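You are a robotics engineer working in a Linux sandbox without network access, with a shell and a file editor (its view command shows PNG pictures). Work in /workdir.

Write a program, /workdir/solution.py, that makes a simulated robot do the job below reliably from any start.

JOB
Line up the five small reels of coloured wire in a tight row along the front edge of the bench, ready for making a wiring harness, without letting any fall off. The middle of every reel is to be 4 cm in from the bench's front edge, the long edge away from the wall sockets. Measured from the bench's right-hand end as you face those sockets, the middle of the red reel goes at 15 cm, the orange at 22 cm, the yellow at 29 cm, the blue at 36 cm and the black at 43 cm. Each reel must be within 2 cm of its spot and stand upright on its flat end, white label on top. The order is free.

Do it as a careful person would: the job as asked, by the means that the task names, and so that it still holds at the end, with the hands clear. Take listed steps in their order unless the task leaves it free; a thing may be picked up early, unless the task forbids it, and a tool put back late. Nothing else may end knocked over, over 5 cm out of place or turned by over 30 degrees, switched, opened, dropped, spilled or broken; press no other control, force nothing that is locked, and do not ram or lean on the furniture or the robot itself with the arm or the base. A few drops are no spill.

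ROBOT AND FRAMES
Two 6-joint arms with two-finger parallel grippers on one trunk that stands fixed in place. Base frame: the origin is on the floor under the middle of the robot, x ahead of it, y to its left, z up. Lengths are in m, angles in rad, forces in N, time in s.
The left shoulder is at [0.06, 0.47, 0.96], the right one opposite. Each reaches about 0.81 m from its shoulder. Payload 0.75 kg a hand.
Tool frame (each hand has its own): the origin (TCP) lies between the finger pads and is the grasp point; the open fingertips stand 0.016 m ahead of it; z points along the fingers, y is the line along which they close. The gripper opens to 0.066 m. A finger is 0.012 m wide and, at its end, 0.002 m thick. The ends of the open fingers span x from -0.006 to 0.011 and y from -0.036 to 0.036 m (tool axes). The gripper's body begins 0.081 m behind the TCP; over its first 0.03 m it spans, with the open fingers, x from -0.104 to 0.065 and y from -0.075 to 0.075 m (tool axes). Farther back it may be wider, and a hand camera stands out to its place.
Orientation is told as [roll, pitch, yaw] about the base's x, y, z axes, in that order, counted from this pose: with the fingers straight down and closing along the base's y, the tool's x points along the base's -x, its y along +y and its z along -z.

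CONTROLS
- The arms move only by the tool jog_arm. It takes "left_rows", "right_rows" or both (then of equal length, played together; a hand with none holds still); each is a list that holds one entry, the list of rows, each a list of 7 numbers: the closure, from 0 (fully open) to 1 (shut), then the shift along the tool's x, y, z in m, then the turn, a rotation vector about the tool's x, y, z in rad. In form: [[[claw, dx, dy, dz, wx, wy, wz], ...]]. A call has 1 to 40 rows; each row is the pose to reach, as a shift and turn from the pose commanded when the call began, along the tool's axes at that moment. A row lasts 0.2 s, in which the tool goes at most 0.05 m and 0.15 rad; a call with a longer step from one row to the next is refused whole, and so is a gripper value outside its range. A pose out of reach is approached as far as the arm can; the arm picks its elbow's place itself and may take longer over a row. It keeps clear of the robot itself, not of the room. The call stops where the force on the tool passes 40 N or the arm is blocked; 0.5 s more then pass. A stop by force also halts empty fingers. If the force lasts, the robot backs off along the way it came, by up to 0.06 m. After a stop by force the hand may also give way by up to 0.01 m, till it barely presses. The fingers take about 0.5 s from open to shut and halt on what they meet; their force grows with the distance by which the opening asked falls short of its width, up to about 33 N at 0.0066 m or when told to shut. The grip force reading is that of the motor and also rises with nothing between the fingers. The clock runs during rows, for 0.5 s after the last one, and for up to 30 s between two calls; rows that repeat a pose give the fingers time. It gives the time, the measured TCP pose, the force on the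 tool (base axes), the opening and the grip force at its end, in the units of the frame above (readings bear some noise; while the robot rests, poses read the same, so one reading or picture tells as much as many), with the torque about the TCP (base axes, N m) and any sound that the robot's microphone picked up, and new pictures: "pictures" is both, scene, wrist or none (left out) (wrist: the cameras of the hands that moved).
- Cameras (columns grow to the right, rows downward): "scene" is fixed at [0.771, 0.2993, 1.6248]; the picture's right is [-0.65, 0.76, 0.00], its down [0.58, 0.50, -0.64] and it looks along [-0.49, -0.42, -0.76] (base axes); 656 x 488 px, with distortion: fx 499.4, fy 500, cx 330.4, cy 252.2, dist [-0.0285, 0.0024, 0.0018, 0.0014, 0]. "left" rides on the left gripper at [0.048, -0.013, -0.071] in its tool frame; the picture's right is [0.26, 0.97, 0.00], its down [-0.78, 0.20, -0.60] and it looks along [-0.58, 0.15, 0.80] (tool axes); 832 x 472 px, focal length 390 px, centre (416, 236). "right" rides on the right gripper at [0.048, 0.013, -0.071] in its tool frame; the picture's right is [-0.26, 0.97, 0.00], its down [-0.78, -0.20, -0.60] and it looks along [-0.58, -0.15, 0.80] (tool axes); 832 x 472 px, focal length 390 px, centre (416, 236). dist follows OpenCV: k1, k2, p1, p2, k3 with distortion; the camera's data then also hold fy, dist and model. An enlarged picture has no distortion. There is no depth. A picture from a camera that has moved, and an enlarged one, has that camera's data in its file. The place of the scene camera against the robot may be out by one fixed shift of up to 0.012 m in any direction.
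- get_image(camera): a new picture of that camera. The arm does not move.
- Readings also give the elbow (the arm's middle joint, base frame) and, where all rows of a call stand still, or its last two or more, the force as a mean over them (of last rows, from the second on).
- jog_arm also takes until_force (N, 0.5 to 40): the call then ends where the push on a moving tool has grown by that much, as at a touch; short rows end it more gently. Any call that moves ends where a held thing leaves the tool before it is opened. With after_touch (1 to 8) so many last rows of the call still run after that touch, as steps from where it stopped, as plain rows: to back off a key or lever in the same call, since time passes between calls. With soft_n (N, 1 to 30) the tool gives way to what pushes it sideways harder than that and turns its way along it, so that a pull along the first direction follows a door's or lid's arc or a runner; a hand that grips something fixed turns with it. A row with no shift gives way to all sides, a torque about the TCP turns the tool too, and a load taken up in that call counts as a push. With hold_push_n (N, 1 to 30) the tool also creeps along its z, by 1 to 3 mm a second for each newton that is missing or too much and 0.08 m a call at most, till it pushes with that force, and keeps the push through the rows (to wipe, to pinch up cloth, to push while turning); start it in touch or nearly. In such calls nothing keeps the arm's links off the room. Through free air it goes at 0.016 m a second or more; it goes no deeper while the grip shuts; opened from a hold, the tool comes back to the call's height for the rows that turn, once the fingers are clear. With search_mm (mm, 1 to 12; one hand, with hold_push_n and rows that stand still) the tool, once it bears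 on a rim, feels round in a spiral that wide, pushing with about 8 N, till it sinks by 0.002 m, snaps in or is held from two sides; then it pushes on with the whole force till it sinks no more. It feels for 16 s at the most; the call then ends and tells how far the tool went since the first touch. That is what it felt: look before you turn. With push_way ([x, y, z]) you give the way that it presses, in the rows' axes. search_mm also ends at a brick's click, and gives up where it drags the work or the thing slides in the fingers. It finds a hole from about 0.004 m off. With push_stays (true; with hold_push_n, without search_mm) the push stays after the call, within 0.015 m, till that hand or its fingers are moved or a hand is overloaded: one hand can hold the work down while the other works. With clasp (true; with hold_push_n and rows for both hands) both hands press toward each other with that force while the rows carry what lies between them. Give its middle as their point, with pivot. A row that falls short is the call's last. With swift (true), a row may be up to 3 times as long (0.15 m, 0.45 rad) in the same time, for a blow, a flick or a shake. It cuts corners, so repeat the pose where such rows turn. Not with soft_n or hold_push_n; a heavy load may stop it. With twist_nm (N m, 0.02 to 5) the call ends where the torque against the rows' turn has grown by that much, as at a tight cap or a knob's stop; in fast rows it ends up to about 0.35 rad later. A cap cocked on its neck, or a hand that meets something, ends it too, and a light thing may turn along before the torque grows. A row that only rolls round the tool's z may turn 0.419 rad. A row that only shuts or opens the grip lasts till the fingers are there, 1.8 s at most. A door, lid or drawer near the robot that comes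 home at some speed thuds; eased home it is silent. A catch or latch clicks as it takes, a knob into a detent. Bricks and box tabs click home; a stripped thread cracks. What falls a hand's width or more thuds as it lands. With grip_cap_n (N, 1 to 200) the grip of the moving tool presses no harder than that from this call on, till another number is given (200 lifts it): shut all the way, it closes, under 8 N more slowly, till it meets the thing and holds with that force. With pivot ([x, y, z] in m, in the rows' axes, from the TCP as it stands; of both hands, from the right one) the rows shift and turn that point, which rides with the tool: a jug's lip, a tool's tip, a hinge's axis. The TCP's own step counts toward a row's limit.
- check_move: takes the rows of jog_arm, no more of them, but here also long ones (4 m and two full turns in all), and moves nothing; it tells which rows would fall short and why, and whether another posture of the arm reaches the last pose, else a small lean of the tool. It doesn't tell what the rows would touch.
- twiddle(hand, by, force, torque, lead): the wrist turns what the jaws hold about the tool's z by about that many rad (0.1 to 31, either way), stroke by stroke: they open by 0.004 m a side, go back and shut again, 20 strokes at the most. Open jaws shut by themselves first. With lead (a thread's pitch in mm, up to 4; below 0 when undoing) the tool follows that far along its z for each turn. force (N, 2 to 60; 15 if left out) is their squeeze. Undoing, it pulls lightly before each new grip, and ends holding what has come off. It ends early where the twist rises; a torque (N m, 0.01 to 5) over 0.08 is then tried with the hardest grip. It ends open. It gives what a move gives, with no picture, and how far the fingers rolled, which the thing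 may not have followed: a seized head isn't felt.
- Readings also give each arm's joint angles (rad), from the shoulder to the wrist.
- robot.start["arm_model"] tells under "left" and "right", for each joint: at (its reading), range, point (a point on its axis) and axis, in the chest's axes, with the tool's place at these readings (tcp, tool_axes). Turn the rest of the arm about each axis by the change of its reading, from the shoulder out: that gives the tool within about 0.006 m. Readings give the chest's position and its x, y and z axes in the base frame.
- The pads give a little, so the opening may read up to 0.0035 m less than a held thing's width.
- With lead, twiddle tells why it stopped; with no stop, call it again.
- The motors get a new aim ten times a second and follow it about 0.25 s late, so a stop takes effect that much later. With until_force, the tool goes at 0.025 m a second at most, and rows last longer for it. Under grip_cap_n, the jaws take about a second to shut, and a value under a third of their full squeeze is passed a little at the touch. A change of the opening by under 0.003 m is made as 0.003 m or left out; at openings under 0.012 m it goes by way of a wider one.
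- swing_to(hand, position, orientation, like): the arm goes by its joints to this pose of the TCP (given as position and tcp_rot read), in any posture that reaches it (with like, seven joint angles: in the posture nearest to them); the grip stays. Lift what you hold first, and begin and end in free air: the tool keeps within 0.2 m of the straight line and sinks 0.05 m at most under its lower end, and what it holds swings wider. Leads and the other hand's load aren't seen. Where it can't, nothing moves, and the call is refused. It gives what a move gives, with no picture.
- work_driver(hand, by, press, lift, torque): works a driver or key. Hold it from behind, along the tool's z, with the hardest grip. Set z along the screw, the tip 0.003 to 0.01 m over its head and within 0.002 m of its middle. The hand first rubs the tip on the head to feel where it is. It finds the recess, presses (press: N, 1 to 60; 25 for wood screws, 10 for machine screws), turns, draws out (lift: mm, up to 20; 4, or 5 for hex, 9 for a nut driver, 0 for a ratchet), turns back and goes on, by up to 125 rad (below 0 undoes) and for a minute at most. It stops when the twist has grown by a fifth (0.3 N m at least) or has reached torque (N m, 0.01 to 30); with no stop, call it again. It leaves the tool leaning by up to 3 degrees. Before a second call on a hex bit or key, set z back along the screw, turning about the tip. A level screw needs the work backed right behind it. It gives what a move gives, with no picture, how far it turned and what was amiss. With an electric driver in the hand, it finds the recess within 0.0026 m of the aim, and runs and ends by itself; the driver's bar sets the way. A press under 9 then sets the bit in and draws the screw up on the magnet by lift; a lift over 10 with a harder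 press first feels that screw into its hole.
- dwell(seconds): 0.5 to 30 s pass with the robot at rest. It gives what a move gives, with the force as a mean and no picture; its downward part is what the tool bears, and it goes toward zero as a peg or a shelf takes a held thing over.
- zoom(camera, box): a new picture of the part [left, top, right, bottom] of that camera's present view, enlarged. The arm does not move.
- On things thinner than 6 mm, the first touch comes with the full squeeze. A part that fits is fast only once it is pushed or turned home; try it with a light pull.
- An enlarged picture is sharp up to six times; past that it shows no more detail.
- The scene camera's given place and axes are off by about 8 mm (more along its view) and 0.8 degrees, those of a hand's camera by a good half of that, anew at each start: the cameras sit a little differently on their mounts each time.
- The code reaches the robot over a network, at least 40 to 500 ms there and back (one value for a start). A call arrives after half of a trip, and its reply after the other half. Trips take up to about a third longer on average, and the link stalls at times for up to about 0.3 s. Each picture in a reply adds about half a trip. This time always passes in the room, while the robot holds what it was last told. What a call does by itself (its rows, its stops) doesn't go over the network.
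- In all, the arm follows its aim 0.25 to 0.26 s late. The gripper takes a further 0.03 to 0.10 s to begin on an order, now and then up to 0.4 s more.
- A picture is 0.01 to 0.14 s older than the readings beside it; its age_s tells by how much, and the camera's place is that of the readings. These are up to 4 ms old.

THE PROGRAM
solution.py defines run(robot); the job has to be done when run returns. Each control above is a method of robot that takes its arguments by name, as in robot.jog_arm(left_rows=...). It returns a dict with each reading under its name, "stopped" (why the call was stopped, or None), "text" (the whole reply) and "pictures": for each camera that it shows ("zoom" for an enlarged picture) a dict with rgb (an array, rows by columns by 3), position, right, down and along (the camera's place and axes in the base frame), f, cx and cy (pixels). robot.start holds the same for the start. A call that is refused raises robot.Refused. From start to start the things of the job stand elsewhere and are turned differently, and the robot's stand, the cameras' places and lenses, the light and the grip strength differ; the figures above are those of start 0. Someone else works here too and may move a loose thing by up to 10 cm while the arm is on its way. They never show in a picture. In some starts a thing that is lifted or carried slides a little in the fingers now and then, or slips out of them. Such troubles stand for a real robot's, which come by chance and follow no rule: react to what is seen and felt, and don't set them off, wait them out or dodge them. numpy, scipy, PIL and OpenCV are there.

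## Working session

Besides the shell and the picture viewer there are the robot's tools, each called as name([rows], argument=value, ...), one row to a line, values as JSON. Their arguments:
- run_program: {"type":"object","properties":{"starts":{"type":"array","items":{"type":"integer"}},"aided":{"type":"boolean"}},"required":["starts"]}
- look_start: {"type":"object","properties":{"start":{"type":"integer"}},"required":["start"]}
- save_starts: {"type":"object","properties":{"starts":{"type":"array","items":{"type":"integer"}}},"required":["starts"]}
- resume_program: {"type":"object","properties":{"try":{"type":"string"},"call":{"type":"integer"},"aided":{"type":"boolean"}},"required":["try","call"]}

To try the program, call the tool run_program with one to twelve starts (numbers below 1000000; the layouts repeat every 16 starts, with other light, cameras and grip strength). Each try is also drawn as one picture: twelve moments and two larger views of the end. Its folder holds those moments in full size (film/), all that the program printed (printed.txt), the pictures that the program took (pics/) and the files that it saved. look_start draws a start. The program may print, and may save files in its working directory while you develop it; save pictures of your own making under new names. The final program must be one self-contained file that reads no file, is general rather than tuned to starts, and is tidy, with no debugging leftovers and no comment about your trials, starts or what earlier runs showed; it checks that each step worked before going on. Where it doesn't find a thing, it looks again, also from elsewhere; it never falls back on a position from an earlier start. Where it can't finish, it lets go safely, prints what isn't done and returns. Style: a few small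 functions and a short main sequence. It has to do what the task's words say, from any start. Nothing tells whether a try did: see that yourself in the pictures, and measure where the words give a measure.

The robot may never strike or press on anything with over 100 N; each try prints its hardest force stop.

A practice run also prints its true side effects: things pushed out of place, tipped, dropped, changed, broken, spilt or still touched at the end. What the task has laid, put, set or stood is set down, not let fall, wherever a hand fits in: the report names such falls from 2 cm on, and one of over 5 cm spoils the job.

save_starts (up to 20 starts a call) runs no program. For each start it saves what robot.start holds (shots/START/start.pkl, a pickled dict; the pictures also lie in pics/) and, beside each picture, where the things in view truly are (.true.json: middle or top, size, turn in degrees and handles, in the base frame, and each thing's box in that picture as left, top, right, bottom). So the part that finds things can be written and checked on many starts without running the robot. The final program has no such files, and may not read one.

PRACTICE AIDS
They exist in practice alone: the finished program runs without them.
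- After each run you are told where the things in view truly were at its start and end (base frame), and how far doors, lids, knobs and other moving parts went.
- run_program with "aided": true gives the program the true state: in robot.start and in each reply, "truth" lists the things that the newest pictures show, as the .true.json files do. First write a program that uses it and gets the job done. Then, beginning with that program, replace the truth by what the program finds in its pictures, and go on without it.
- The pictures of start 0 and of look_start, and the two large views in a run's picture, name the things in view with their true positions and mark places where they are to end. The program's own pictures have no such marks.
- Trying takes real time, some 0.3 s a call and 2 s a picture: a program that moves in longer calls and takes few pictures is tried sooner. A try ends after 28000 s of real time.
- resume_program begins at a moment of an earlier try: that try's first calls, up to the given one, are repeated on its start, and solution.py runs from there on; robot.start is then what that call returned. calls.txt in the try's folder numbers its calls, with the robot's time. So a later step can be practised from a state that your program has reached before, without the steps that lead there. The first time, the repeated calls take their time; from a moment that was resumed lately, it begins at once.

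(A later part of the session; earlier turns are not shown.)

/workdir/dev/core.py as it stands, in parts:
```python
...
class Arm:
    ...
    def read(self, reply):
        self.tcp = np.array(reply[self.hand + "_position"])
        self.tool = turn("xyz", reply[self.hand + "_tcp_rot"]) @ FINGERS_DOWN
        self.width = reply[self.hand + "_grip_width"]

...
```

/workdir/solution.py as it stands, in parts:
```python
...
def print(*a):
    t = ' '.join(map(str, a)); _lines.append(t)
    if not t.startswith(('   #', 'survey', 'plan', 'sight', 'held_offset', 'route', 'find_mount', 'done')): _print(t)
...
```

```bash
cd /workdir && ls && ls dev && wc -l dev/core.py && sed -n 1,420p dev/core.py
```

```text
dev
pics
runs
shots
solution.py
start0
D.pkl
core.py
core_v1.py
core_v2.py
ev1.py
ev10.py
ev11.py
ev12.py
ev13.py
ev2.py
ev3.py
ev4.py
ev5.py
ev6.py
ev7.py
ev8.py
ev9.py
held.py
jt.py
reg.py
reg2.py
reg3.py
summ.py
tail.py
test_far.py
test_fault.py
test_slip.py
vis.py
why.py
814 dev/core.py
"""Line up five wire reels along the front edge of the bench.

The right hand's camera maps the reels against the bench's corner. One reel at a time is then
taken under the eye of a hand camera, carried just above the bench and set down; after each the
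bench is mapped again. Points on the bench are complex numbers: the real part is the distance in
from the front edge, the imaginary part the distance from the right-hand end.
"""
from collections import Counter, namedtuple
from itertools import product

import cv2
import numpy as np
from scipy.ndimage import map_coordinates
from scipy.optimize import least_squares
from scipy.sparse.csgraph import dijkstra
from scipy.spatial.transform import Rotation

SPOTS = {"red": 0.04 + 0.15j, "orange": 0.04 + 0.22j, "yellow": 0.04 + 0.29j,
         "blue": 0.04 + 0.36j, "black": 0.04 + 0.43j}
HUES = {"red": 358, "orange": 18, "yellow": 44, "blue": 220}
RADIUS, WIRE_RADIUS, HOLE_RADIUS, HEIGHT = 0.028, 0.024, 0.0089, 0.030
MAT_INSET = 0.0045           # bare wood between the mat and the bench's front edge
GLOW = 0.2                   # px by which a white label looks wider than it is
GRIP_DEPTH = 0.008           # of the TCP under the label
CARRY_LOW, CARRY_OVER = 0.015, 0.040
NEAT, GOOD_ENOUGH, ALLOWED = 0.008, 0.014, 0.020
MAX_MOVES = 24

OPEN, SHUT = 0.0, 1.0
UP = np.array([0.0, 0.0, 1.0])
FINGERS_DOWN = np.diag([-1.0, 1.0, -1.0])
UPPER_ARM, FOREARM, HAND = 0.306, 0.300, 0.200
# Outline of an open fingertip as the hand's camera sees it (tool frame), as three edges.
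FINGER_EDGES = np.array([[[0.0125, 0.0455, -0.010], [0.0069, 0.0355, 0.016]],
                         [[0.0061, 0.0330, 0.016], [-0.0028, 0.0330, 0.016]],
                         [[-0.0028, 0.0330, 0.016], [-0.0079, 0.0330, -0.015]]])
# Where the overview is taken from, tried in turn: the hand's point over the bench and its lean.
LOOKS = [(-0.10 + 0.19j, 0.19), (-0.10 + 0.25j, 0.40), (-0.15 + 0.11j, 0.16), (-0.04 + 0.22j, 0.32),
         (-0.19 + 0.26j, 0.22), (-0.04 + 0.05j, 0.08), (-0.12 + 0.34j, 0.50)]
STOPS = [depth + 1j * along for depth in (0.125, 0.15, 0.18, 0.2) for along in np.arange(0.15, 0.5, 0.025)]
LEANS = np.radians([10, 20, 25, 30, 35, 40, 45, 50])
FLAT_LEAN = np.radians(42)   # beyond it the gripper's body comes down to the reels' height

Move = namedtuple("Move", "cost colour arm start goal lean yaws")


class Trouble(Exception):
    """A step did not work; the hand lets go and the bench is looked at afresh."""


def turn(axes, angles):
    return Rotation.from_euler(axes, angles).as_matrix()


def attitude(yaw, lean):
    """Tool axes with the fingers leaning forward by lean, toward the heading yaw."""
    return turn("ZY", [yaw, -lean]) @ FINGERS_DOWN


def flat(point):
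    """A point as seen from above, as the complex number x + iy."""
    return point[..., 0] + 1j * point[..., 1]


def solid(point, z):
    """The point in space over a flat one."""
    return np.stack(np.broadcast_arrays(np.real(point), np.imag(point), z), -1)


# ---------------------------------------------------------------- pictures

def sample(image, pixels):
    return map_coordinates(image, [pixels[..., 1], pixels[..., 0]], order=1, mode="nearest")


def ellipse_points(ellipse, scale):
    (x, y), (width, height), angle = ellipse
    around = np.linspace(0, 2 * np.pi, 72, endpoint=False)
    points = (width * np.cos(around) + 1j * height * np.sin(around)) * scale / 2
    return solid(points * np.exp(1j * np.radians(angle)) + complex(x, y), 0)[:, :2]


def off_ellipse(points, ellipse):
    """About how many pixels the points lie from an ellipse."""
    middle, (width, height), angle = ellipse
    arms = flat(points - middle) / np.exp(1j * np.radians(angle))
    return abs(arms) * abs(1 - 0.5 / (np.hypot(arms.real / (width + 1e-9), arms.imag / (height + 1e-9)) + 1e-9))


def best_ellipse(points):
    """The ellipse on which most of the points lie, and which those are."""
    points = np.float32(points)
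    draws = np.random.default_rng(0).random((120, len(points))).argsort(1)[:, :6]
    near = max((off_ellipse(points, cv2.fitEllipse(points[draw])) < 1 for draw in draws), key=np.sum)
    ellipse = cv2.fitEllipse(points[near] if near.sum() > 5 else points)
    return ellipse, off_ellipse(points, ellipse) < 1


def find_holes(white):
    """Ellipses of the dark round spots that have a wide bright ring about them."""
    holes = []
    for level in (20, 35, 55, 80, 110):
        for contour in cv2.findContours(np.uint8(white < level), cv2.RETR_LIST, cv2.CHAIN_APPROX_NONE)[0]:
            if not 10 <= len(contour) < 400:
                continue
            middle, (short, long), angle = cv2.fitEllipse(contour)
            hole = middle, (short + 1, long + 1), angle
            if not (0 < 0.12 * long < short and abs(cv2.contourArea(contour) / (np.pi * short * long / 4) - 1) < 0.12):
                continue
            ring = sample(white, ellipse_points(hole, 1.8))
            if np.percentile(ring, 15) > 1.6 * level > 3 * sample(white, ellipse_points(hole, 0.3)).mean():
                holes = [other for other in holes if np.linalg.norm(np.subtract(other[0], middle)) > short] + [hole]
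    return holes


def trace_rim(white, light, middle, guess):
    """Sub-pixel points of a label's rim, from a guess of it; hidden parts are left out."""
    spokes = middle + np.linspace(0.75, 1.3, 56)[:, None] * (guess - middle)[:, None]
    along = sample(white, spokes)
    edge = 2 + np.argmax(along[:, :-4] - along[:, 4:], 1)
    ellipse, near = best_ellipse(spokes[np.arange(len(spokes)), edge])
    if near.sum() < 36:
        return guess[:0]
    rim = ellipse_points(ellipse, 1)
    outward = (np.roll(rim, -1, 0) - np.roll(rim, 1, 0))[:, ::-1] * [1, -1]
    outward /= np.linalg.norm(outward, axis=1, keepdims=True)
    across = sample(light, rim[:, None] + np.linspace(-3, 3, 25)[:, None] * outward[:, None])
    inside, outside = across[:, :3].mean(1), across[:, -3:].mean(1)
    clear = outside < 0.45 * inside
    share = (across[clear] - outside[clear, None]) / (inside - outside)[clear, None]
    rim = rim[clear] + ((np.clip(share, 0, 1).mean(1, keepdims=True) - 0.5) * 6.25 - GLOW) * outward[clear]
    return rim[best_ellipse(rim)[1]] if len(rim) >= 36 else rim


def circle_middle(points):
    terms = np.column_stack([2 * points.real, 2 * points.imag, np.ones(len(points))])
    return complex(*np.linalg.lstsq(terms, abs(points) ** 2, rcond=None)[0][:2])


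def fit_labels(bundles):
    """From the rays to the rims of level labels: the turn that makes the rays' axes truly upright,
    and the labels' depth under the camera."""
    def misfit(guess):
        level, errors = Rotation.from_rotvec([*guess[:2], 0]).as_matrix(), []
        for rays in bundles:
            rays = rays @ level.T
            points = flat(rays) / -rays[:, 2] * guess[2]
            errors.append((abs(points - circle_middle(points)) - RADIUS) * -rays[:, 2] / guess[2])
        return np.concatenate([*errors, guess[:2] * 0.003])

    points = flat(bundles[0]) / bundles[0][:, 2]
    depth = RADIUS / abs(points - circle_middle(points)).mean()
    fit = least_squares(misfit, [0, 0, depth], loss="soft_l1", f_scale=0.0006, x_scale=0.01, gtol=None)
    return Rotation.from_rotvec([*fit.x[:2], 0]).as_matrix(), fit.x[2]


class View:
    """A picture, levelled about the point pivot by the labels in it, and their middles. Only labels
    of one height count: the usual one or, for a lifted reel, the highest."""

    def __init__(self, picture, pivot, mount_shift=0, lifted=False):
        self.rgb = picture["rgb"]
        self.lens = np.array([[picture["f"], 0, picture["cx"] - 0.5],
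                              [0, picture.get("fy", picture["f"]), picture["cy"] - 0.5], [0, 0, 1]])
        self.distortion = np.asarray(picture.get("dist", np.zeros(5)), float)
        self.axes = np.column_stack([picture["right"], picture["down"], picture["along"]])
        self.place, self.level, self.labels = picture["position"], np.eye(3), np.zeros((0, 3))
        rims, depths = [], []
        for rim in self.find_rims():
            level, depth = fit_labels([self.rays(rim)])
            if level[2, 2] > np.cos(0.25):
                rims.append(rim)
                depths.append(depth)
        if rims:
            usual = np.sort(depths)[0 if lifted else (len(depths) - 1) // 2]
            rims = [rim for rim, depth in zip(rims, depths) if abs(depth / usual - 1) < 0.04]
            self.level, depth = fit_labels([self.rays(rim) for rim in rims])
        self.axes = self.level @ self.axes
        self.place = pivot + self.level @ (picture["position"] + mount_shift - pivot)
        if rims:
            top = self.place[2] - depth
            self.labels = solid(np.array([circle_middle(self.on_plane(rim, top)) for rim in rims]), top)

    def rays(self, pixels):
        plain = cv2.undistortPoints(np.float64(pixels).reshape(-1, 1, 2), self.lens, self.distortion)[:, 0]
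        rays = np.column_stack([plain, np.ones(len(plain))]) @ self.axes.T
        return rays / np.linalg.norm(rays, axis=1, keepdims=True)

    def on_plane(self, pixels, z):
        rays = self.rays(pixels)
        return flat(self.place + rays * ((z - self.place[2]) / rays[:, 2:]))

    def pixels(self, points):
        seen = (points - self.place) @ self.axes
        return cv2.projectPoints(seen, np.zeros(3), np.zeros(3), self.lens, self.distortion)[0][:, 0]

    def find_rims(self):
        """Rims of the white labels, each found from the dark hole in its middle."""
        smooth = cv2.GaussianBlur(np.float32(self.rgb), (0, 0), 0.7)
        white, light = np.maximum(2 * smooth.min(2) - smooth.max(2), 0), np.float32(self.rgb.min(2)) ** 2.2
        below = self.place[2] - 1
        for hole in find_holes(white):
            if self.rays(ellipse_points(hole, 3.5))[:, 2].max() < -0.05:
                ring = self.on_plane(ellipse_points(hole, 1), below)
                guess = self.pixels(solid(ring.mean() + (ring - ring.mean()) * RADIUS / HOLE_RADIUS, below))
                rim = trace_rim(white, light, np.array(hole[0]), guess)
                if len(rim) >= 48 and self.rays(rim)[:, 2].max() < -0.05:
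                    yield rim

    def colours_at(self, points):
        """The colours of those points that lie within the picture."""
        pixels = self.pixels(points).round().astype(int)
        pixels = pixels[((pixels >= 0) & (pixels < self.rgb.shape[1::-1])).all(1)]
        return self.rgb[pixels[:, 1], pixels[:, 0]].astype(float)

    def wire_tint(self, label):
        """The wire's colour as a share of the label's white, or None where too little of it shows."""
        toward = np.angle(flat(self.place - label)) + np.linspace(-0.8, 0.8, 15)[:, None]
        wire = solid(flat(label) + WIRE_RADIUS * np.exp(1j * toward), label[2] - np.linspace(0.008, 0.024, 9))
        wire = wire.reshape(-1, 3)
        over = flat(wire + (self.place - wire) * ((label[2] - wire[:, 2:]) / (self.place[2] - wire[:, 2:])))
        wire = wire[abs(over[:, None] - flat(self.labels)).min(1) > RADIUS + 0.003]
        seen = self.colours_at(wire) if len(wire) else []
        if len(seen) < 20:
            return None
        paper = self.colours_at(solid(flat(label) + 0.02 * np.exp(1j * np.arange(40)), label[2]))
        return np.median(seen, 0) / np.median(paper, 0)

    def wire_colour(self, label):
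        tint = self.wire_tint(label)
        if tint is None:
            return None
        hue, saturation, _ = cv2.cvtColor(np.float32([[tint]]), cv2.COLOR_RGB2HSV)[0, 0]
        if saturation < 0.3 or np.ptp(tint) < 0.06:
            return "black"
        return min(HUES, key=lambda name: abs((hue - HUES[name] + 180) % 360 - 180))


def mat_outline(view):
    """Points of the outline of the wine-red mat round the reels, on the bench's plane."""
    def redness(rgb):
        return ((rgb[..., 0] + rgb[..., 2]) / 2 - rgb[..., 1]) / (rgb.sum(-1) + 30)

    top = view.labels[0, 2] - HEIGHT
    around = (flat(view.labels)[:, None] + 0.06 * np.exp(1j * np.arange(40))).ravel()
    usual = np.percentile(redness(view.colours_at(solid(around, top))), 70)
    mat = redness(cv2.GaussianBlur(np.float32(view.rgb), (0, 0), 1)) > 0.45 * usual
    contours, _ = cv2.findContours(np.uint8(mat), cv2.RETR_EXTERNAL, cv2.CHAIN_APPROX_NONE)
    pixels = np.vstack([np.zeros((0, 2))] + [c[:, 0] for c in contours if cv2.contourArea(c) > 1500])
    pixels = pixels[((pixels > 2) & (pixels < np.subtract(mat.shape[::-1], 3))).all(1)]
    return view.on_plane(pixels, top) if len(pixels) else np.zeros(0, complex)


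def on_line(values, below):
    """Marks the thickest cluster among the values under a bound."""
    ranked = np.sort(values[values < below])
    if not len(ranked):
        return np.zeros(len(values), bool)
    low = ranked[np.argmax(np.searchsorted(ranked, ranked + 0.004) - np.arange(len(ranked)))]
    return (values >= low) & (values <= low + 0.004)


def find_corner(view):
    """The bench's right front corner and the direction inward from its front edge, or None."""
    outline, reels = mat_outline(view), flat(view.labels)
    outline = outline[abs(outline - reels.mean()) < 0.7]

    def front_of(inward):
        return on_line((outline / inward).real, (reels / inward).real.min() - 0.01)

    inward = max(np.exp(1j * np.radians(np.arange(-25, 25, 0.25))), key=lambda way: front_of(way).sum())
    front = outline[front_of(inward)] / inward
    if len(front) < 120:
        return None
    inward *= np.exp(-1j * np.polyfit(front.imag, front.real, 1)[0])
    front, outline = outline[front_of(inward)] / inward, outline / inward
    side = outline[abs(outline.real - front.real.mean() - 0.08) < 0.075]
    side = side[on_line(side.imag, (reels / inward).imag.min() - 0.01)]
    if len(side) < 40 or abs(front.imag - side.imag.mean()).min() > 0.02:
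        return None
    return complex(front.real.mean() - MAT_INSET, side.imag.mean()) * inward, inward


def find_mount_shift(shots):
    """How far a hand's camera sits from its stated place (tool axes), from the outline of the
    open fingers in shots of (picture, TCP, tool axes)."""
    edges = np.concatenate([FINGER_EDGES, FINGER_EDGES[:, ::-1] * [1, -1, 1]])
    way = np.repeat(edges[:, 1] - edges[:, 0], 12, 0)
    points = np.repeat(edges[:, 0], 12, 0) + way * np.tile(np.linspace(0.1, 0.9, 12), 6)[:, None]

    def contrast(shot, shifts, width):
        picture, tcp, tool = shot
        axes = np.column_stack([picture["right"], picture["down"], picture["along"]])

        def pixels(places):
            seen = (tcp + places @ tool.T - picture["position"]) @ axes
            return seen[..., :2] / seen[..., 2:] * picture["f"] + [picture["cx"] - 0.5, picture["cy"] - 0.5]

        across = (pixels(points + 0.01 * way) - pixels(points))[:, ::-1] * [-1, 1]
        across *= width / np.linalg.norm(across, axis=1, keepdims=True)
        light = cv2.GaussianBlur(np.log(np.float32(picture["rgb"].max(2)) + 10), (0, 0), 1)
        outline = pixels(points - shifts[:, None])
        return np.clip(sample(light, outline + across) - sample(light, outline - across), -0.5, 0.5).mean(1)

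    shift = np.zeros(3)
    for count, step, width in ((12, 0.0012, 4), (4, 0.0004, 2), (3, 0.0001, 1.5)):
        shifts = shift + step * (np.indices([2 * count + 1] * 3).reshape(3, -1).T - count)
        scores = np.mean([contrast(shot, shifts, width) for shot in shots], 0)
        shift = shifts[scores.argmax()]
    return shift if scores.max() > 0.15 else None


# ---------------------------------------------------------------- arms

class Arm:
    """One arm. Its first three joints stick within a dead band, which moves take up beforehand."""

    def __init__(self, robot, hand):
        self.robot, self.hand, self.grip = robot, hand, OPEN
        self.shoulder = np.add(robot.start["chest position"], robot.start["arm_model"][hand]["point"][1])
        self.mount_shift, self.failures = np.zeros(3), Counter()
        self.read(robot.start)
        self.command = self.tcp, self.tool

    def read(self, reply):
        self.tcp = np.array(reply[self.hand + "_position"])
        self.tool = turn("xyz", reply[self.hand + "_tcp_rot"]) @ FINGERS_DOWN
        self.width = reply[self.hand + "_grip_width"]

    def joints(self, tcp, tool):
        """Waist, shoulder and elbow angles for a pose."""
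        wrist = tcp - HAND * tool[:, 2] - self.shoulder
        span = min(np.linalg.norm(wrist), UPPER_ARM + FOREARM - 0.005)
        rise = np.arccos((UPPER_ARM ** 2 + span ** 2 - FOREARM ** 2) / (2 * UPPER_ARM * span))
        bend = np.arccos((span ** 2 - UPPER_ARM ** 2 - FOREARM ** 2) / (2 * UPPER_ARM * FOREARM))
        return np.array([np.angle(flat(wrist)), -rise - np.arctan2(wrist[2], abs(flat(wrist))), bend])

    @staticmethod
    def dead_band(joints):
        """Middle and half width of the lead of the command over each joint at rest."""
        out = UPPER_ARM * np.cos(joints[1]) + FOREARM * np.cos(joints[1] + joints[2])
        return np.array([0, -0.0525 * out, -0.0065]), np.array([0.003, 0.0425 * out, 0.0095])

    def aim(self, joints, tool, pull):
        """The command for these joints, with each at pull (-1 to 1) within its dead band."""
        middle, half = self.dead_band(joints)
        lead = middle + half * pull
        waist, shoulder, elbow = joints + lead
        wrist = turn("ZY", [waist, shoulder]) @ ([UPPER_ARM, 0, 0] + turn("y", elbow) @ [FOREARM, 0, 0])
        tool = turn("ZYZ", [waist, lead[1] + lead[2], -joints[0]]) @ tool
        return self.shoulder + wrist + HAND * tool[:, 2], tool

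    def at_ease(self):
        """The command that keeps the arm where it is without pressing."""
        return self.aim(self.joints(self.tcp, self.tool), self.tool, np.zeros(3))

    def play(self, rows):
        """Play rows. Where they break off the command is unknown, so a swing on the spot sets it anew."""
        held = self.holds_reel()
        reply = self.robot.jog_arm(**{self.hand + "_rows": [rows]})
        self.read(reply)
        if held and not self.holds_reel():
            fault = "lost the reel"
        elif reply["stopped"] or "out of reach" in reply["text"]:
            fault = reply["stopped"] or "fell short of a pose"
        else:
            return
        self.command = self.at_ease()
        self.swing(*self.command, reply[self.hand + "_joint angles"])
        raise Trouble(f"the {self.hand} arm {fault}")

    def send(self, commands):
        """Play commanded poses, in rows short enough for the arm."""
        poses = [self.command]
        for tcp, tool in commands:
            last_tcp, last_tool = poses[-1]
            twist = Rotation.from_matrix(last_tool.T @ tool).as_rotvec()
            count = 1 + int(max(np.linalg.norm(tcp - last_tcp) / 0.03, np.linalg.norm(twist) / 0.12))
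            poses += [(last_tcp + (tcp - last_tcp) * k / count,
                       last_tool @ Rotation.from_rotvec(twist * k / count).as_matrix()) for k in range(1, count + 1)]
        for first in range(1, len(poses), 40):
            base_tcp, base_tool = self.command
            rows = [[self.grip, *((tcp - base_tcp) @ base_tool).tolist(),
                     *Rotation.from_matrix(base_tool.T @ tool).as_rotvec().tolist()]
                    for tcp, tool in poses[first:first + 40]]
            self.play(rows)
            self.command = poses[first + len(rows) - 1]

    def follow(self, path):
        """Lead the TCP through closely spaced poses."""
        joints, aimed = self.joints(self.tcp, self.tool), self.joints(*self.command)
        middle, half = self.dead_band(joints)
        pull = np.clip((aimed - joints - middle) / half, -1.4, 1.4)
        sag = aimed - joints
        tool = turn("ZYZ", [joints[0], -sag[1] - sag[2], -aimed[0]]) @ self.command[1]
        wrist_error = tool.T @ self.tool
        commands = []
        for tcp, next_tool in path:
            next_joints = self.joints(tcp, next_tool @ wrist_error)
            step = next_joints - joints
            next_pull = np.select([step > 0.001, step < -0.001], [np.maximum(pull, 0.9), np.minimum(pull, -0.9)], pull)
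            if (next_pull != pull).any():
                commands.append(self.aim(joints, tool, next_pull))
            joints, tool, pull = next_joints, next_tool, next_pull
            commands.append(self.aim(joints, tool, pull))
        self.send(commands + commands[-1:])

    def move(self, tcp, tool, step=0.015):
        """Go straight to a pose."""
        count = 1 + int(np.linalg.norm(tcp - self.tcp) / step)
        twist = Rotation.from_matrix(tool.T @ self.tool).as_rotvec()
        self.follow([(tcp + (self.tcp - tcp) * left, tool @ Rotation.from_rotvec(twist * left).as_matrix())
                     for left in np.linspace(1, 0, count + 1)[1:]])

    def settle(self, tcp, tool, within):
        """Go to a pose again and again till the TCP reads this near to it."""
        for _ in range(4):
            if np.linalg.norm(tcp - self.tcp) < within:
                return
            self.move(tcp, tool)
```

```bash
cd /workdir && sed -n 420,830p dev/core.py
```

```text
            self.move(tcp, tool)

    def swing(self, tcp, tool, posture=None):
        """Go to a pose through free air, in the posture of the start unless another is given."""
        try:
            reply = self.robot.swing_to(hand=self.hand, position=tcp.tolist(),
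                                        orientation=Rotation.from_matrix(tool @ FINGERS_DOWN).as_euler("xyz").tolist(),
                                        like=posture or self.robot.start[self.hand + "_joint angles"])
        except self.robot.Refused as refusal:
            raise Trouble(f"the {self.hand} arm cannot get there: {refusal}") from refusal
        self.read(reply)
        self.command = self.at_ease() if reply["stopped"] else (tcp, tool)
        if reply["stopped"]:
            raise Trouble(f"the {self.hand} arm was stopped: {reply['stopped']}")

    def park(self):
        """Draw back to the shoulder, out of the other arm's way."""
        inward = -np.sign(self.shoulder[1])
        tcp = self.shoulder + [0.20, 0.12 * inward, 0.10]
        if np.linalg.norm(tcp - self.tcp) > 0.03:
            self.swing(tcp, attitude(0.4 * inward, 0))

    def set_grip(self, grip):
        self.grip = grip
        self.send([self.command] * 3)

    def holds_reel(self):
        return self.grip == SHUT and abs(self.width - 2 * RADIUS) < 0.007

    def shot(self):
        reply = self.robot.get_image(camera=self.hand)
        return reply["pictures"][self.hand], self.tcp, self.tool

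    def look(self):
        picture, tcp, tool = self.shot()
        return View(picture, tcp, tool @ self.mount_shift, self.holds_reel())

    def calibrate(self):
        """Find where the camera sits against the fingers, over several backgrounds."""
        shots = [(self.robot.start["pictures"][self.hand], self.tcp, self.tool)]
        inward = -np.sign(self.shoulder[1])
        for yaw in (0.0, 0.4, -0.4):
            self.swing(self.shoulder + [0.25, 0.25 * inward, 0.08], attitude(yaw * inward, 0))
            shots.append(self.shot())
            shift = find_mount_shift(shots)
            if shift is not None:
                self.mount_shift = shift
                break
        self.park()


# ---------------------------------------------------------------- the bench

class Bench:
    """Ties points on the bench to the places that the arms read there."""

    def __init__(self, middle):
        self.top = middle[2]
        self.rough_inward, self.level = 1 + 0j, np.eye(3)
        self.rough_tie = "right", 0.16 + 0.35j, flat(middle)
        self.ties = {}

    def all_ties(self):
        return map(np.array, zip(self.rough_tie, *((*key, place) for key, place in self.ties.items())))

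    def inward(self):
        """The direction in from the front edge, as the arms read it."""
        hands, points, places = self.all_ties()
        total = 0.005 * self.rough_inward
        for hand in set(hands):
            own = hands == hand
            total += np.vdot(points[own] - points[own].mean(), places[own] - places[own].mean())
        return total / abs(total)

    def place(self, arm, point):
        """Where this arm reads a point on the bench, going mostly by its own nearest ties."""
        hands, points, places = self.all_ties()
        weights = np.where(hands == arm.hand, 1, 0.01) / (abs(points - point) ** 2 + 0.05 ** 2) ** 2
        return np.average(places + (point - points) * self.inward(), weights=weights)


def rough_middle(robot):
    """About where the reels stand, from the start's pictures; failing that, straight ahead."""
    for picture in (robot.start["pictures"][camera] for camera in ("scene", "right", "left")):
        labels = View(picture, picture["position"]).labels
        if len(labels):
            return labels.mean(0)
    return np.add(robot.start["chest position"], [0.45, 0, -0.15])


def map_view(view, arm, bench, known):
    """The reels that a view shows, as points on the bench. The view has to show the bench's corner
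    too, or two reels whose points are known."""
    colours = [view.wire_colour(label) for label in view.labels]
    places = {colour: flat(label) for colour, label in zip(colours, view.labels)
              if colour and colours.count(colour) == 1}
    shared = np.array([(known[colour], places[colour]) for colour in places if colour in known])
    found = find_corner(view) if len(view.labels) > 1 else None
    if found:
        corner, inward = found
        bench.rough_inward, bench.level, bench.top = inward, view.level, view.labels[0, 2]
        bench.rough_tie = arm.hand, (flat(arm.tcp) - corner) / inward, flat(arm.tcp)
    elif len(shared) > 1:
        inward = np.exp(1j * np.angle(np.vdot(*(shared - shared.mean(0)).T)))
        corner = np.mean(shared[:, 1] - shared[:, 0] * inward)
    else:
        return {}
    return {colour: (place - corner) / inward for colour, place in places.items()}


def survey(arms, bench):
    """Map the reels from above, with the fingers shut and open and from several places."""
    arm, reels = arms["right"], {}
    for point, lean in LOOKS:
        tool = bench.level.T @ turn("ZYZ", [np.angle(bench.inward()), -lean, 0.26]) @ FINGERS_DOWN
        try:
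            arms["left"].park()
            arm.swing(solid(bench.place(arm, point), bench.top + 0.335), tool)
        except Trouble as trouble:
            print(trouble)
            continue
        for grip in (SHUT, OPEN):
            arm.set_grip(grip)
            if len(reels) < len(SPOTS):
                reels.update(map_view(arm.look(), arm, bench, reels))
        if len(reels) == len(SPOTS):
            break
    return reels


# ---------------------------------------------------------------- planning

def grips(arm, bench, point, others):
    """For each lean, the cost of the best grip on a reel at this point, and that grip's yaw. Costly
    are a stretched elbow, a straight wrist, and fingers or gripper near another reel."""
    out, inward = bench.place(arm, point) - flat(arm.shoulder), bench.inward()
    swivel, lean = np.radians(np.arange(-70, 71, 10)), LEANS[:, None]
    heading = out / abs(out) * np.exp(1j * swivel)
    wrist, rise = out - HAND * np.sin(lean) * heading, bench.top + HAND * np.cos(lean) - arm.shoulder[2]
    span = np.hypot(abs(wrist), rise)
    forearm_slope = np.arccos(np.minimum(span / (UPPER_ARM + FOREARM), 1)) - np.arctan2(rise, abs(wrist))
    wrist_bend = np.arctan2(1, np.tan(lean) * np.cos(np.angle(heading / wrist))) - forearm_slope
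    cost = 2 * lean + 12 * np.maximum(lean - 0.55, 0) + swivel ** 2 * (0.3 + 6 * lean ** 2)
    cost = cost + (np.maximum(span - 0.54, 0) / 0.015) ** 2 + (np.maximum(0.33 - wrist_bend, 0) / 0.06) ** 2
    cost = np.where(span < 0.582, cost, np.inf)
    body = np.where(lean > FLAT_LEAN, 0.05, -1)
    for (offset, radius), side, other in product([(0.037j - 0.005, 0.012), (0.03j - 0.11, body)], (1, -1), others):
        part = point + complex(offset.real, side * offset.imag) * heading / inward
        cost = cost + (np.maximum(0.02 - (abs(part - other) - RADIUS - radius), 0) / 0.008) ** 2
    return cost.min(1), np.angle(heading)[cost.argmin(1)]


def best_move(arms, bench, colour, start, goal, others):
    """The hand, lean and yaws that best suit both ends of a move and the way in behind the row,
    shunning grips that have failed."""
    moves = []
    for arm in arms.values():
        (pick_cost, pick_yaw), (put_cost, put_yaw) = (grips(arm, bench, point, others) for point in (start, goal))
        way_in_cost, _ = grips(arm, bench, complex(max(goal.real, 0.1), goal.imag), [])
        cost = pick_cost + np.maximum(put_cost, way_in_cost) + [2 * arm.failures[colour, lean] ** 2 for lean in LEANS]
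        k = np.argmin(cost)
        moves.append(Move(cost[k], colour, arm, start, goal, LEANS[k], (pick_yaw[k], put_yaw[k])))
    return min(moves, key=lambda move: move.cost)


def room_at(point, others):
    """The gap between a reel at this point and the nearest of the others."""
    return min((abs(point - other) for other in others), default=1) - 2 * RADIUS


def route(start, goal, others, shoulder=0, reach=np.inf):
    """Corners of a way that keeps well off the other reels and the edge, within reach of the
    shoulder; none if there is no way."""
    grid = np.arange(0.06, 0.21, 0.0125)[:, None] + 1j * np.arange(0.08, 0.62, 0.0125)
    nodes = np.concatenate([[start, goal], grid[abs(grid - shoulder) < reach]])
    legs = nodes - nodes[:, None]
    room = np.ones(legs.shape)
    for other in others:
        share = np.clip(((other - nodes[:, None]) * legs.conj()).real / (abs(legs) ** 2 + 1e-12), 0, 1)
        room = np.minimum(room, abs(nodes[:, None] + share * legs - other) - 2 * RADIUS)
    tightest = min(0.012, room[0, 0] - 0.001, room[1, 1] - 0.001)
    ends = np.minimum(np.diag(room), np.diag(room)[:, None])
    cost = 0.02 + abs(legs) * (1 + np.maximum(0.03 - room, 0) / 0.004)
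    cost += 30 * np.maximum(np.minimum(ends, 0.03) - room, 0)
    total, before = dijkstra(np.where(room > tightest, cost, 0), indices=1, return_predecessors=True)
    if not np.isfinite(total[0]):
        return []
    corners = [0]
    while corners[-1] != 1:
        corners.append(before[corners[-1]])
    return list(nodes[corners])


def moves_of(arms, bench, reels, colour):
    """The moves that bring a reel on: to its spot, or to a free stop from which the other arm can
    go on or which clears another reel's spot."""
    start, spot = reels[colour], SPOTS[colour]
    others = [point for name, point in reels.items() if name != colour]
    goal = max(spot + 0.002j * np.array([0, 1, -1, 2, -2]), key=lambda point: min(room_at(point, others), 0.011))
    free = room_at(goal, others) > 0.006
    if not free and room_at(start, [point for name, point in SPOTS.items() if name != colour]) > 0.014:
        return
    hindrance = 20 if not free else 0 if route(start, goal, others) else 10
    if free:
        move = best_move(arms, bench, colour, start, goal, others)
        yield move._replace(cost=move.cost + hindrance)
    for stop in STOPS:
        if room_at(stop, others) > 0.03 and abs(stop - start) > 0.03:
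            first = best_move(arms, bench, colour, start, stop, others)
            second = best_move(arms, bench, colour, stop, spot, others if free else [])
            yield first._replace(cost=first.cost + second.cost + hindrance + 2)


def plan(arms, bench, reels, wanted):
    """The easiest next move of one of the wanted reels, or None."""
    moves = [move for colour in wanted for move in moves_of(arms, bench, reels, colour) if np.isfinite(move.cost)]
    return min(moves, key=lambda move: move.cost, default=None)


# ---------------------------------------------------------------- moving a reel

def sight(arm, colour, expected, within):
    """The middle of the label near where it is expected, and the levelling turn of that view."""
    view = arm.look()
    for label in view.labels:
        if np.linalg.norm(label - expected) < within and view.wire_colour(label) in (colour, None):
            return label, view.level
    raise Trouble(f"the {colour} reel is not where it was")


def hover(move, bench, upright):
    """Close in on the reel along the fingers, correcting by sight; gives the last sight of it."""
    arm = move.arm
    expected = solid(bench.place(arm, move.start), bench.top)
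    arm.swing(expected + upright @ [0.022, 0, -0.14], upright)
    label, level = sight(arm, move.colour, expected, 0.045)
    bench.ties[arm.hand, move.start] = flat(label)
    if abs(flat(label - expected)) > 0.018:
        raise Trouble(f"the {move.colour} reel is not quite where it was mapped")
    for _ in range(4):
        arm.settle(label - GRIP_DEPTH * UP - 0.046 * upright[:, 2], level.T @ upright, 0.002)
        label, level = sight(arm, move.colour, label, 0.012)
        off = (label - GRIP_DEPTH * UP - arm.tcp) @ level @ arm.tool
        if abs(off[1]) < 0.003 and abs(off[0]) < 0.007:
            bench.ties[arm.hand, move.start] = flat(label)
            return label, level
    raise Trouble(f"the hand does not come to rest over the {move.colour} reel")


def pick(move, bench):
    """Grip the reel by its flanges; gives the turn that levels the hand."""
    arm, upright = move.arm, attitude(move.yaws[0], move.lean)
    label, level = hover(move, bench, upright)
    tcp = label - GRIP_DEPTH * UP
    arm.move(tcp, level.T @ upright, step=0.008)
    arm.settle(tcp, level.T @ upright, 0.003)
    if np.linalg.norm(tcp - arm.tcp) > 0.007:
        raise Trouble(f"the fingers do not get down beside the {move.colour} reel")
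    arm.set_grip(SHUT)
    if not arm.holds_reel():
        raise Trouble(f"the fingers closed to {arm.width:.3f} m, not on the {move.colour} reel")
    return level


def held_offset(arm):
    """From the TCP to the middle of the held reel's label, seen from above; zero where it does not show."""
    offsets = [label - arm.tcp for label in arm.look().labels]
    return next((flat(offset) for offset in offsets if np.linalg.norm(offset) < 0.025), 0)


def carry(move, bench, level, others):
    """Lift the reel a little and bring it over its goal, round the other reels where they are all
    known and leave a way, else over them; gives the reel's offset in the fingers."""
    arm = move.arm
    shoulder = move.start + flat(arm.shoulder - arm.tcp) / bench.inward()
    corners = route(move.start, move.goal, others, shoulder, 0.57 + 0.8 * HAND * np.sin(move.lean))
    low = corners and len(others) == len(SPOTS) - 1 and move.lean < FLAT_LEAN
    height = arm.tcp[2] + (CARRY_LOW if low else CARRY_OVER)
    arm.settle(solid(flat(arm.tcp), height), level.T @ attitude(move.yaws[0], move.lean), 0.003)
    corners = np.array([flat(arm.tcp)] + [bench.place(arm, corner) for corner in corners[1:] or [move.goal]])
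    gone = np.concatenate([[0], np.cumsum(abs(np.diff(corners)))])
    count = 2 + int(gone[-1] / 0.012 + abs(move.yaws[1] - move.yaws[0]) / 0.2)
    path = [(solid(np.interp(share * gone[-1], gone, corners), height),
             level.T @ attitude(np.interp(share, [0.1, 0.7], move.yaws), move.lean))
            for share in np.linspace(0, 1, count + 1)[1:]]
    arm.follow(path)
    offset = held_offset(arm)
    arm.settle(solid(corners[-1] - offset, height), path[-1][1], 0.002)
    return offset


def set_down(arm, height):
    """Lower the held reel till the bench stops it, with the TCP at about this height, and stop pressing."""
    aim, tool = solid(flat(arm.tcp), min(height, arm.tcp[2]) - 0.006), arm.tool
    for _ in range(5):
        arm.move(aim, tool, step=0.005)
        if arm.tcp[2] > height + 0.02:
            raise Trouble("the reel meets something above the bench")
        if arm.tcp[2] - aim[2] > 0.004:
            return arm.send([arm.at_ease()])
        aim = solid(flat(aim), arm.tcp[2] - 0.007)
    raise Trouble("the reel does not meet the bench")


def withdraw(arm):
    """Open the fingers and draw them back along their length, then upward."""
    arm.set_grip(OPEN)
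    tool = arm.tool
    arm.move(arm.tcp - 0.035 * tool[:, 2] + 0.01 * UP, tool, step=0.008)
    arm.move(arm.tcp - 0.04 * tool[:, 2] + 0.04 * UP, tool, step=0.025)


def recover(move, bench, others):
    """Set down a reel that is still held, right there or else where it came from, and get the hand clear."""
    arm, height = move.arm, bench.top - GRIP_DEPTH
    taken = [bench.place(arm, point) for point in others]
    for attempt in range(5):
        try:
            if arm.holds_reel():
                if arm.tcp[2] > height + 0.02 and (attempt % 2 or room_at(flat(arm.tcp), taken) < 0.006):
                    for place in (flat(arm.tcp), bench.place(arm, move.start)):
                        arm.move(solid(place, height + CARRY_OVER), arm.tool)
                set_down(arm, height)
            if arm.tcp[2] < bench.top + 0.06:
                withdraw(arm)
            return
        except Trouble as trouble:
            print(trouble)
    if arm.tcp[2] < height + 0.02:
        withdraw(arm)
    raise Trouble(f"the {arm.hand} arm keeps being stopped")


def move_reel(arms, bench, reels, move):
    """Do one move; gives the place at which the arm read the reel when it let go, or None."""
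    others = [point for colour, point in reels.items() if colour != move.colour]
    try:
        arms["left" if move.arm.hand == "right" else "right"].park()
        level = pick(move, bench)
        height = move.arm.tcp[2]
        offset = carry(move, bench, level, others)
        set_down(move.arm, height)
        place = flat(move.arm.tcp) + offset
        withdraw(move.arm)
        return place
    except Trouble as trouble:
        print(trouble)
        move.arm.failures[move.colour, move.lean] += 1
        recover(move, bench, others)
        return None


def misplaced(reels, placings):
    """The reels that are off their spots, and those that crowd the spots of these."""
    off = [colour for colour, point in reels.items()
           if abs(point - SPOTS[colour]) > (NEAT if placings[colour] < 2 else GOOD_ENOUGH)]
    return [colour for colour, point in reels.items()
            if colour in off or room_at(point, [SPOTS[other] for other in off]) < 0.007]


def line_up(arms, bench):
    """Map, move one reel, and again, till all are on their spots; gives the last map."""
    reels, placings = survey(arms, bench), Counter()
    for _ in range(MAX_MOVES):
        move = plan(arms, bench, reels, misplaced(reels, placings))
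        if move is None:
            break
        place = move_reel(arms, bench, reels, move)
        reels = survey(arms, bench)
        point = reels.get(move.colour, np.inf)
        if place is not None and abs(point - move.goal) < ALLOWED:
            bench.ties[move.arm.hand, point] = place
            placings[move.colour] += abs(move.goal - SPOTS[move.colour]) < NEAT
        elif abs(point - move.start) > 0.005:
            bench.ties.pop((move.arm.hand, move.start), None)
    return reels


def report(reels):
    for colour, spot in SPOTS.items():
        if colour not in reels:
            print(f"NOT DONE: the {colour} reel was not seen standing on the bench")
        else:
            off = abs(reels[colour] - spot)
            print(f"{'done' if off < ALLOWED else 'NOT DONE'}: the {colour} reel is {off * 1000:.0f} mm from its spot")


def run(robot):
    arms = {hand: Arm(robot, hand) for hand in ("left", "right")}
    try:
        for arm in arms.values():
            arm.calibrate()
        report(line_up(arms, Bench(rough_middle(robot))))
    except Trouble as trouble:
        print(f"NOT DONE: the row is not finished, since {trouble}")
```

```bash
cd /workdir && cp dev/core.py solution.py && python3 -c "import ast,sys; ast.parse(open('solution.py').read()); print('ok')" && grep -nE "open\(|pickle|truth|imwrite|import os" solution.py; wc -l solution.py
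```

```text
ok
814 solution.py
```

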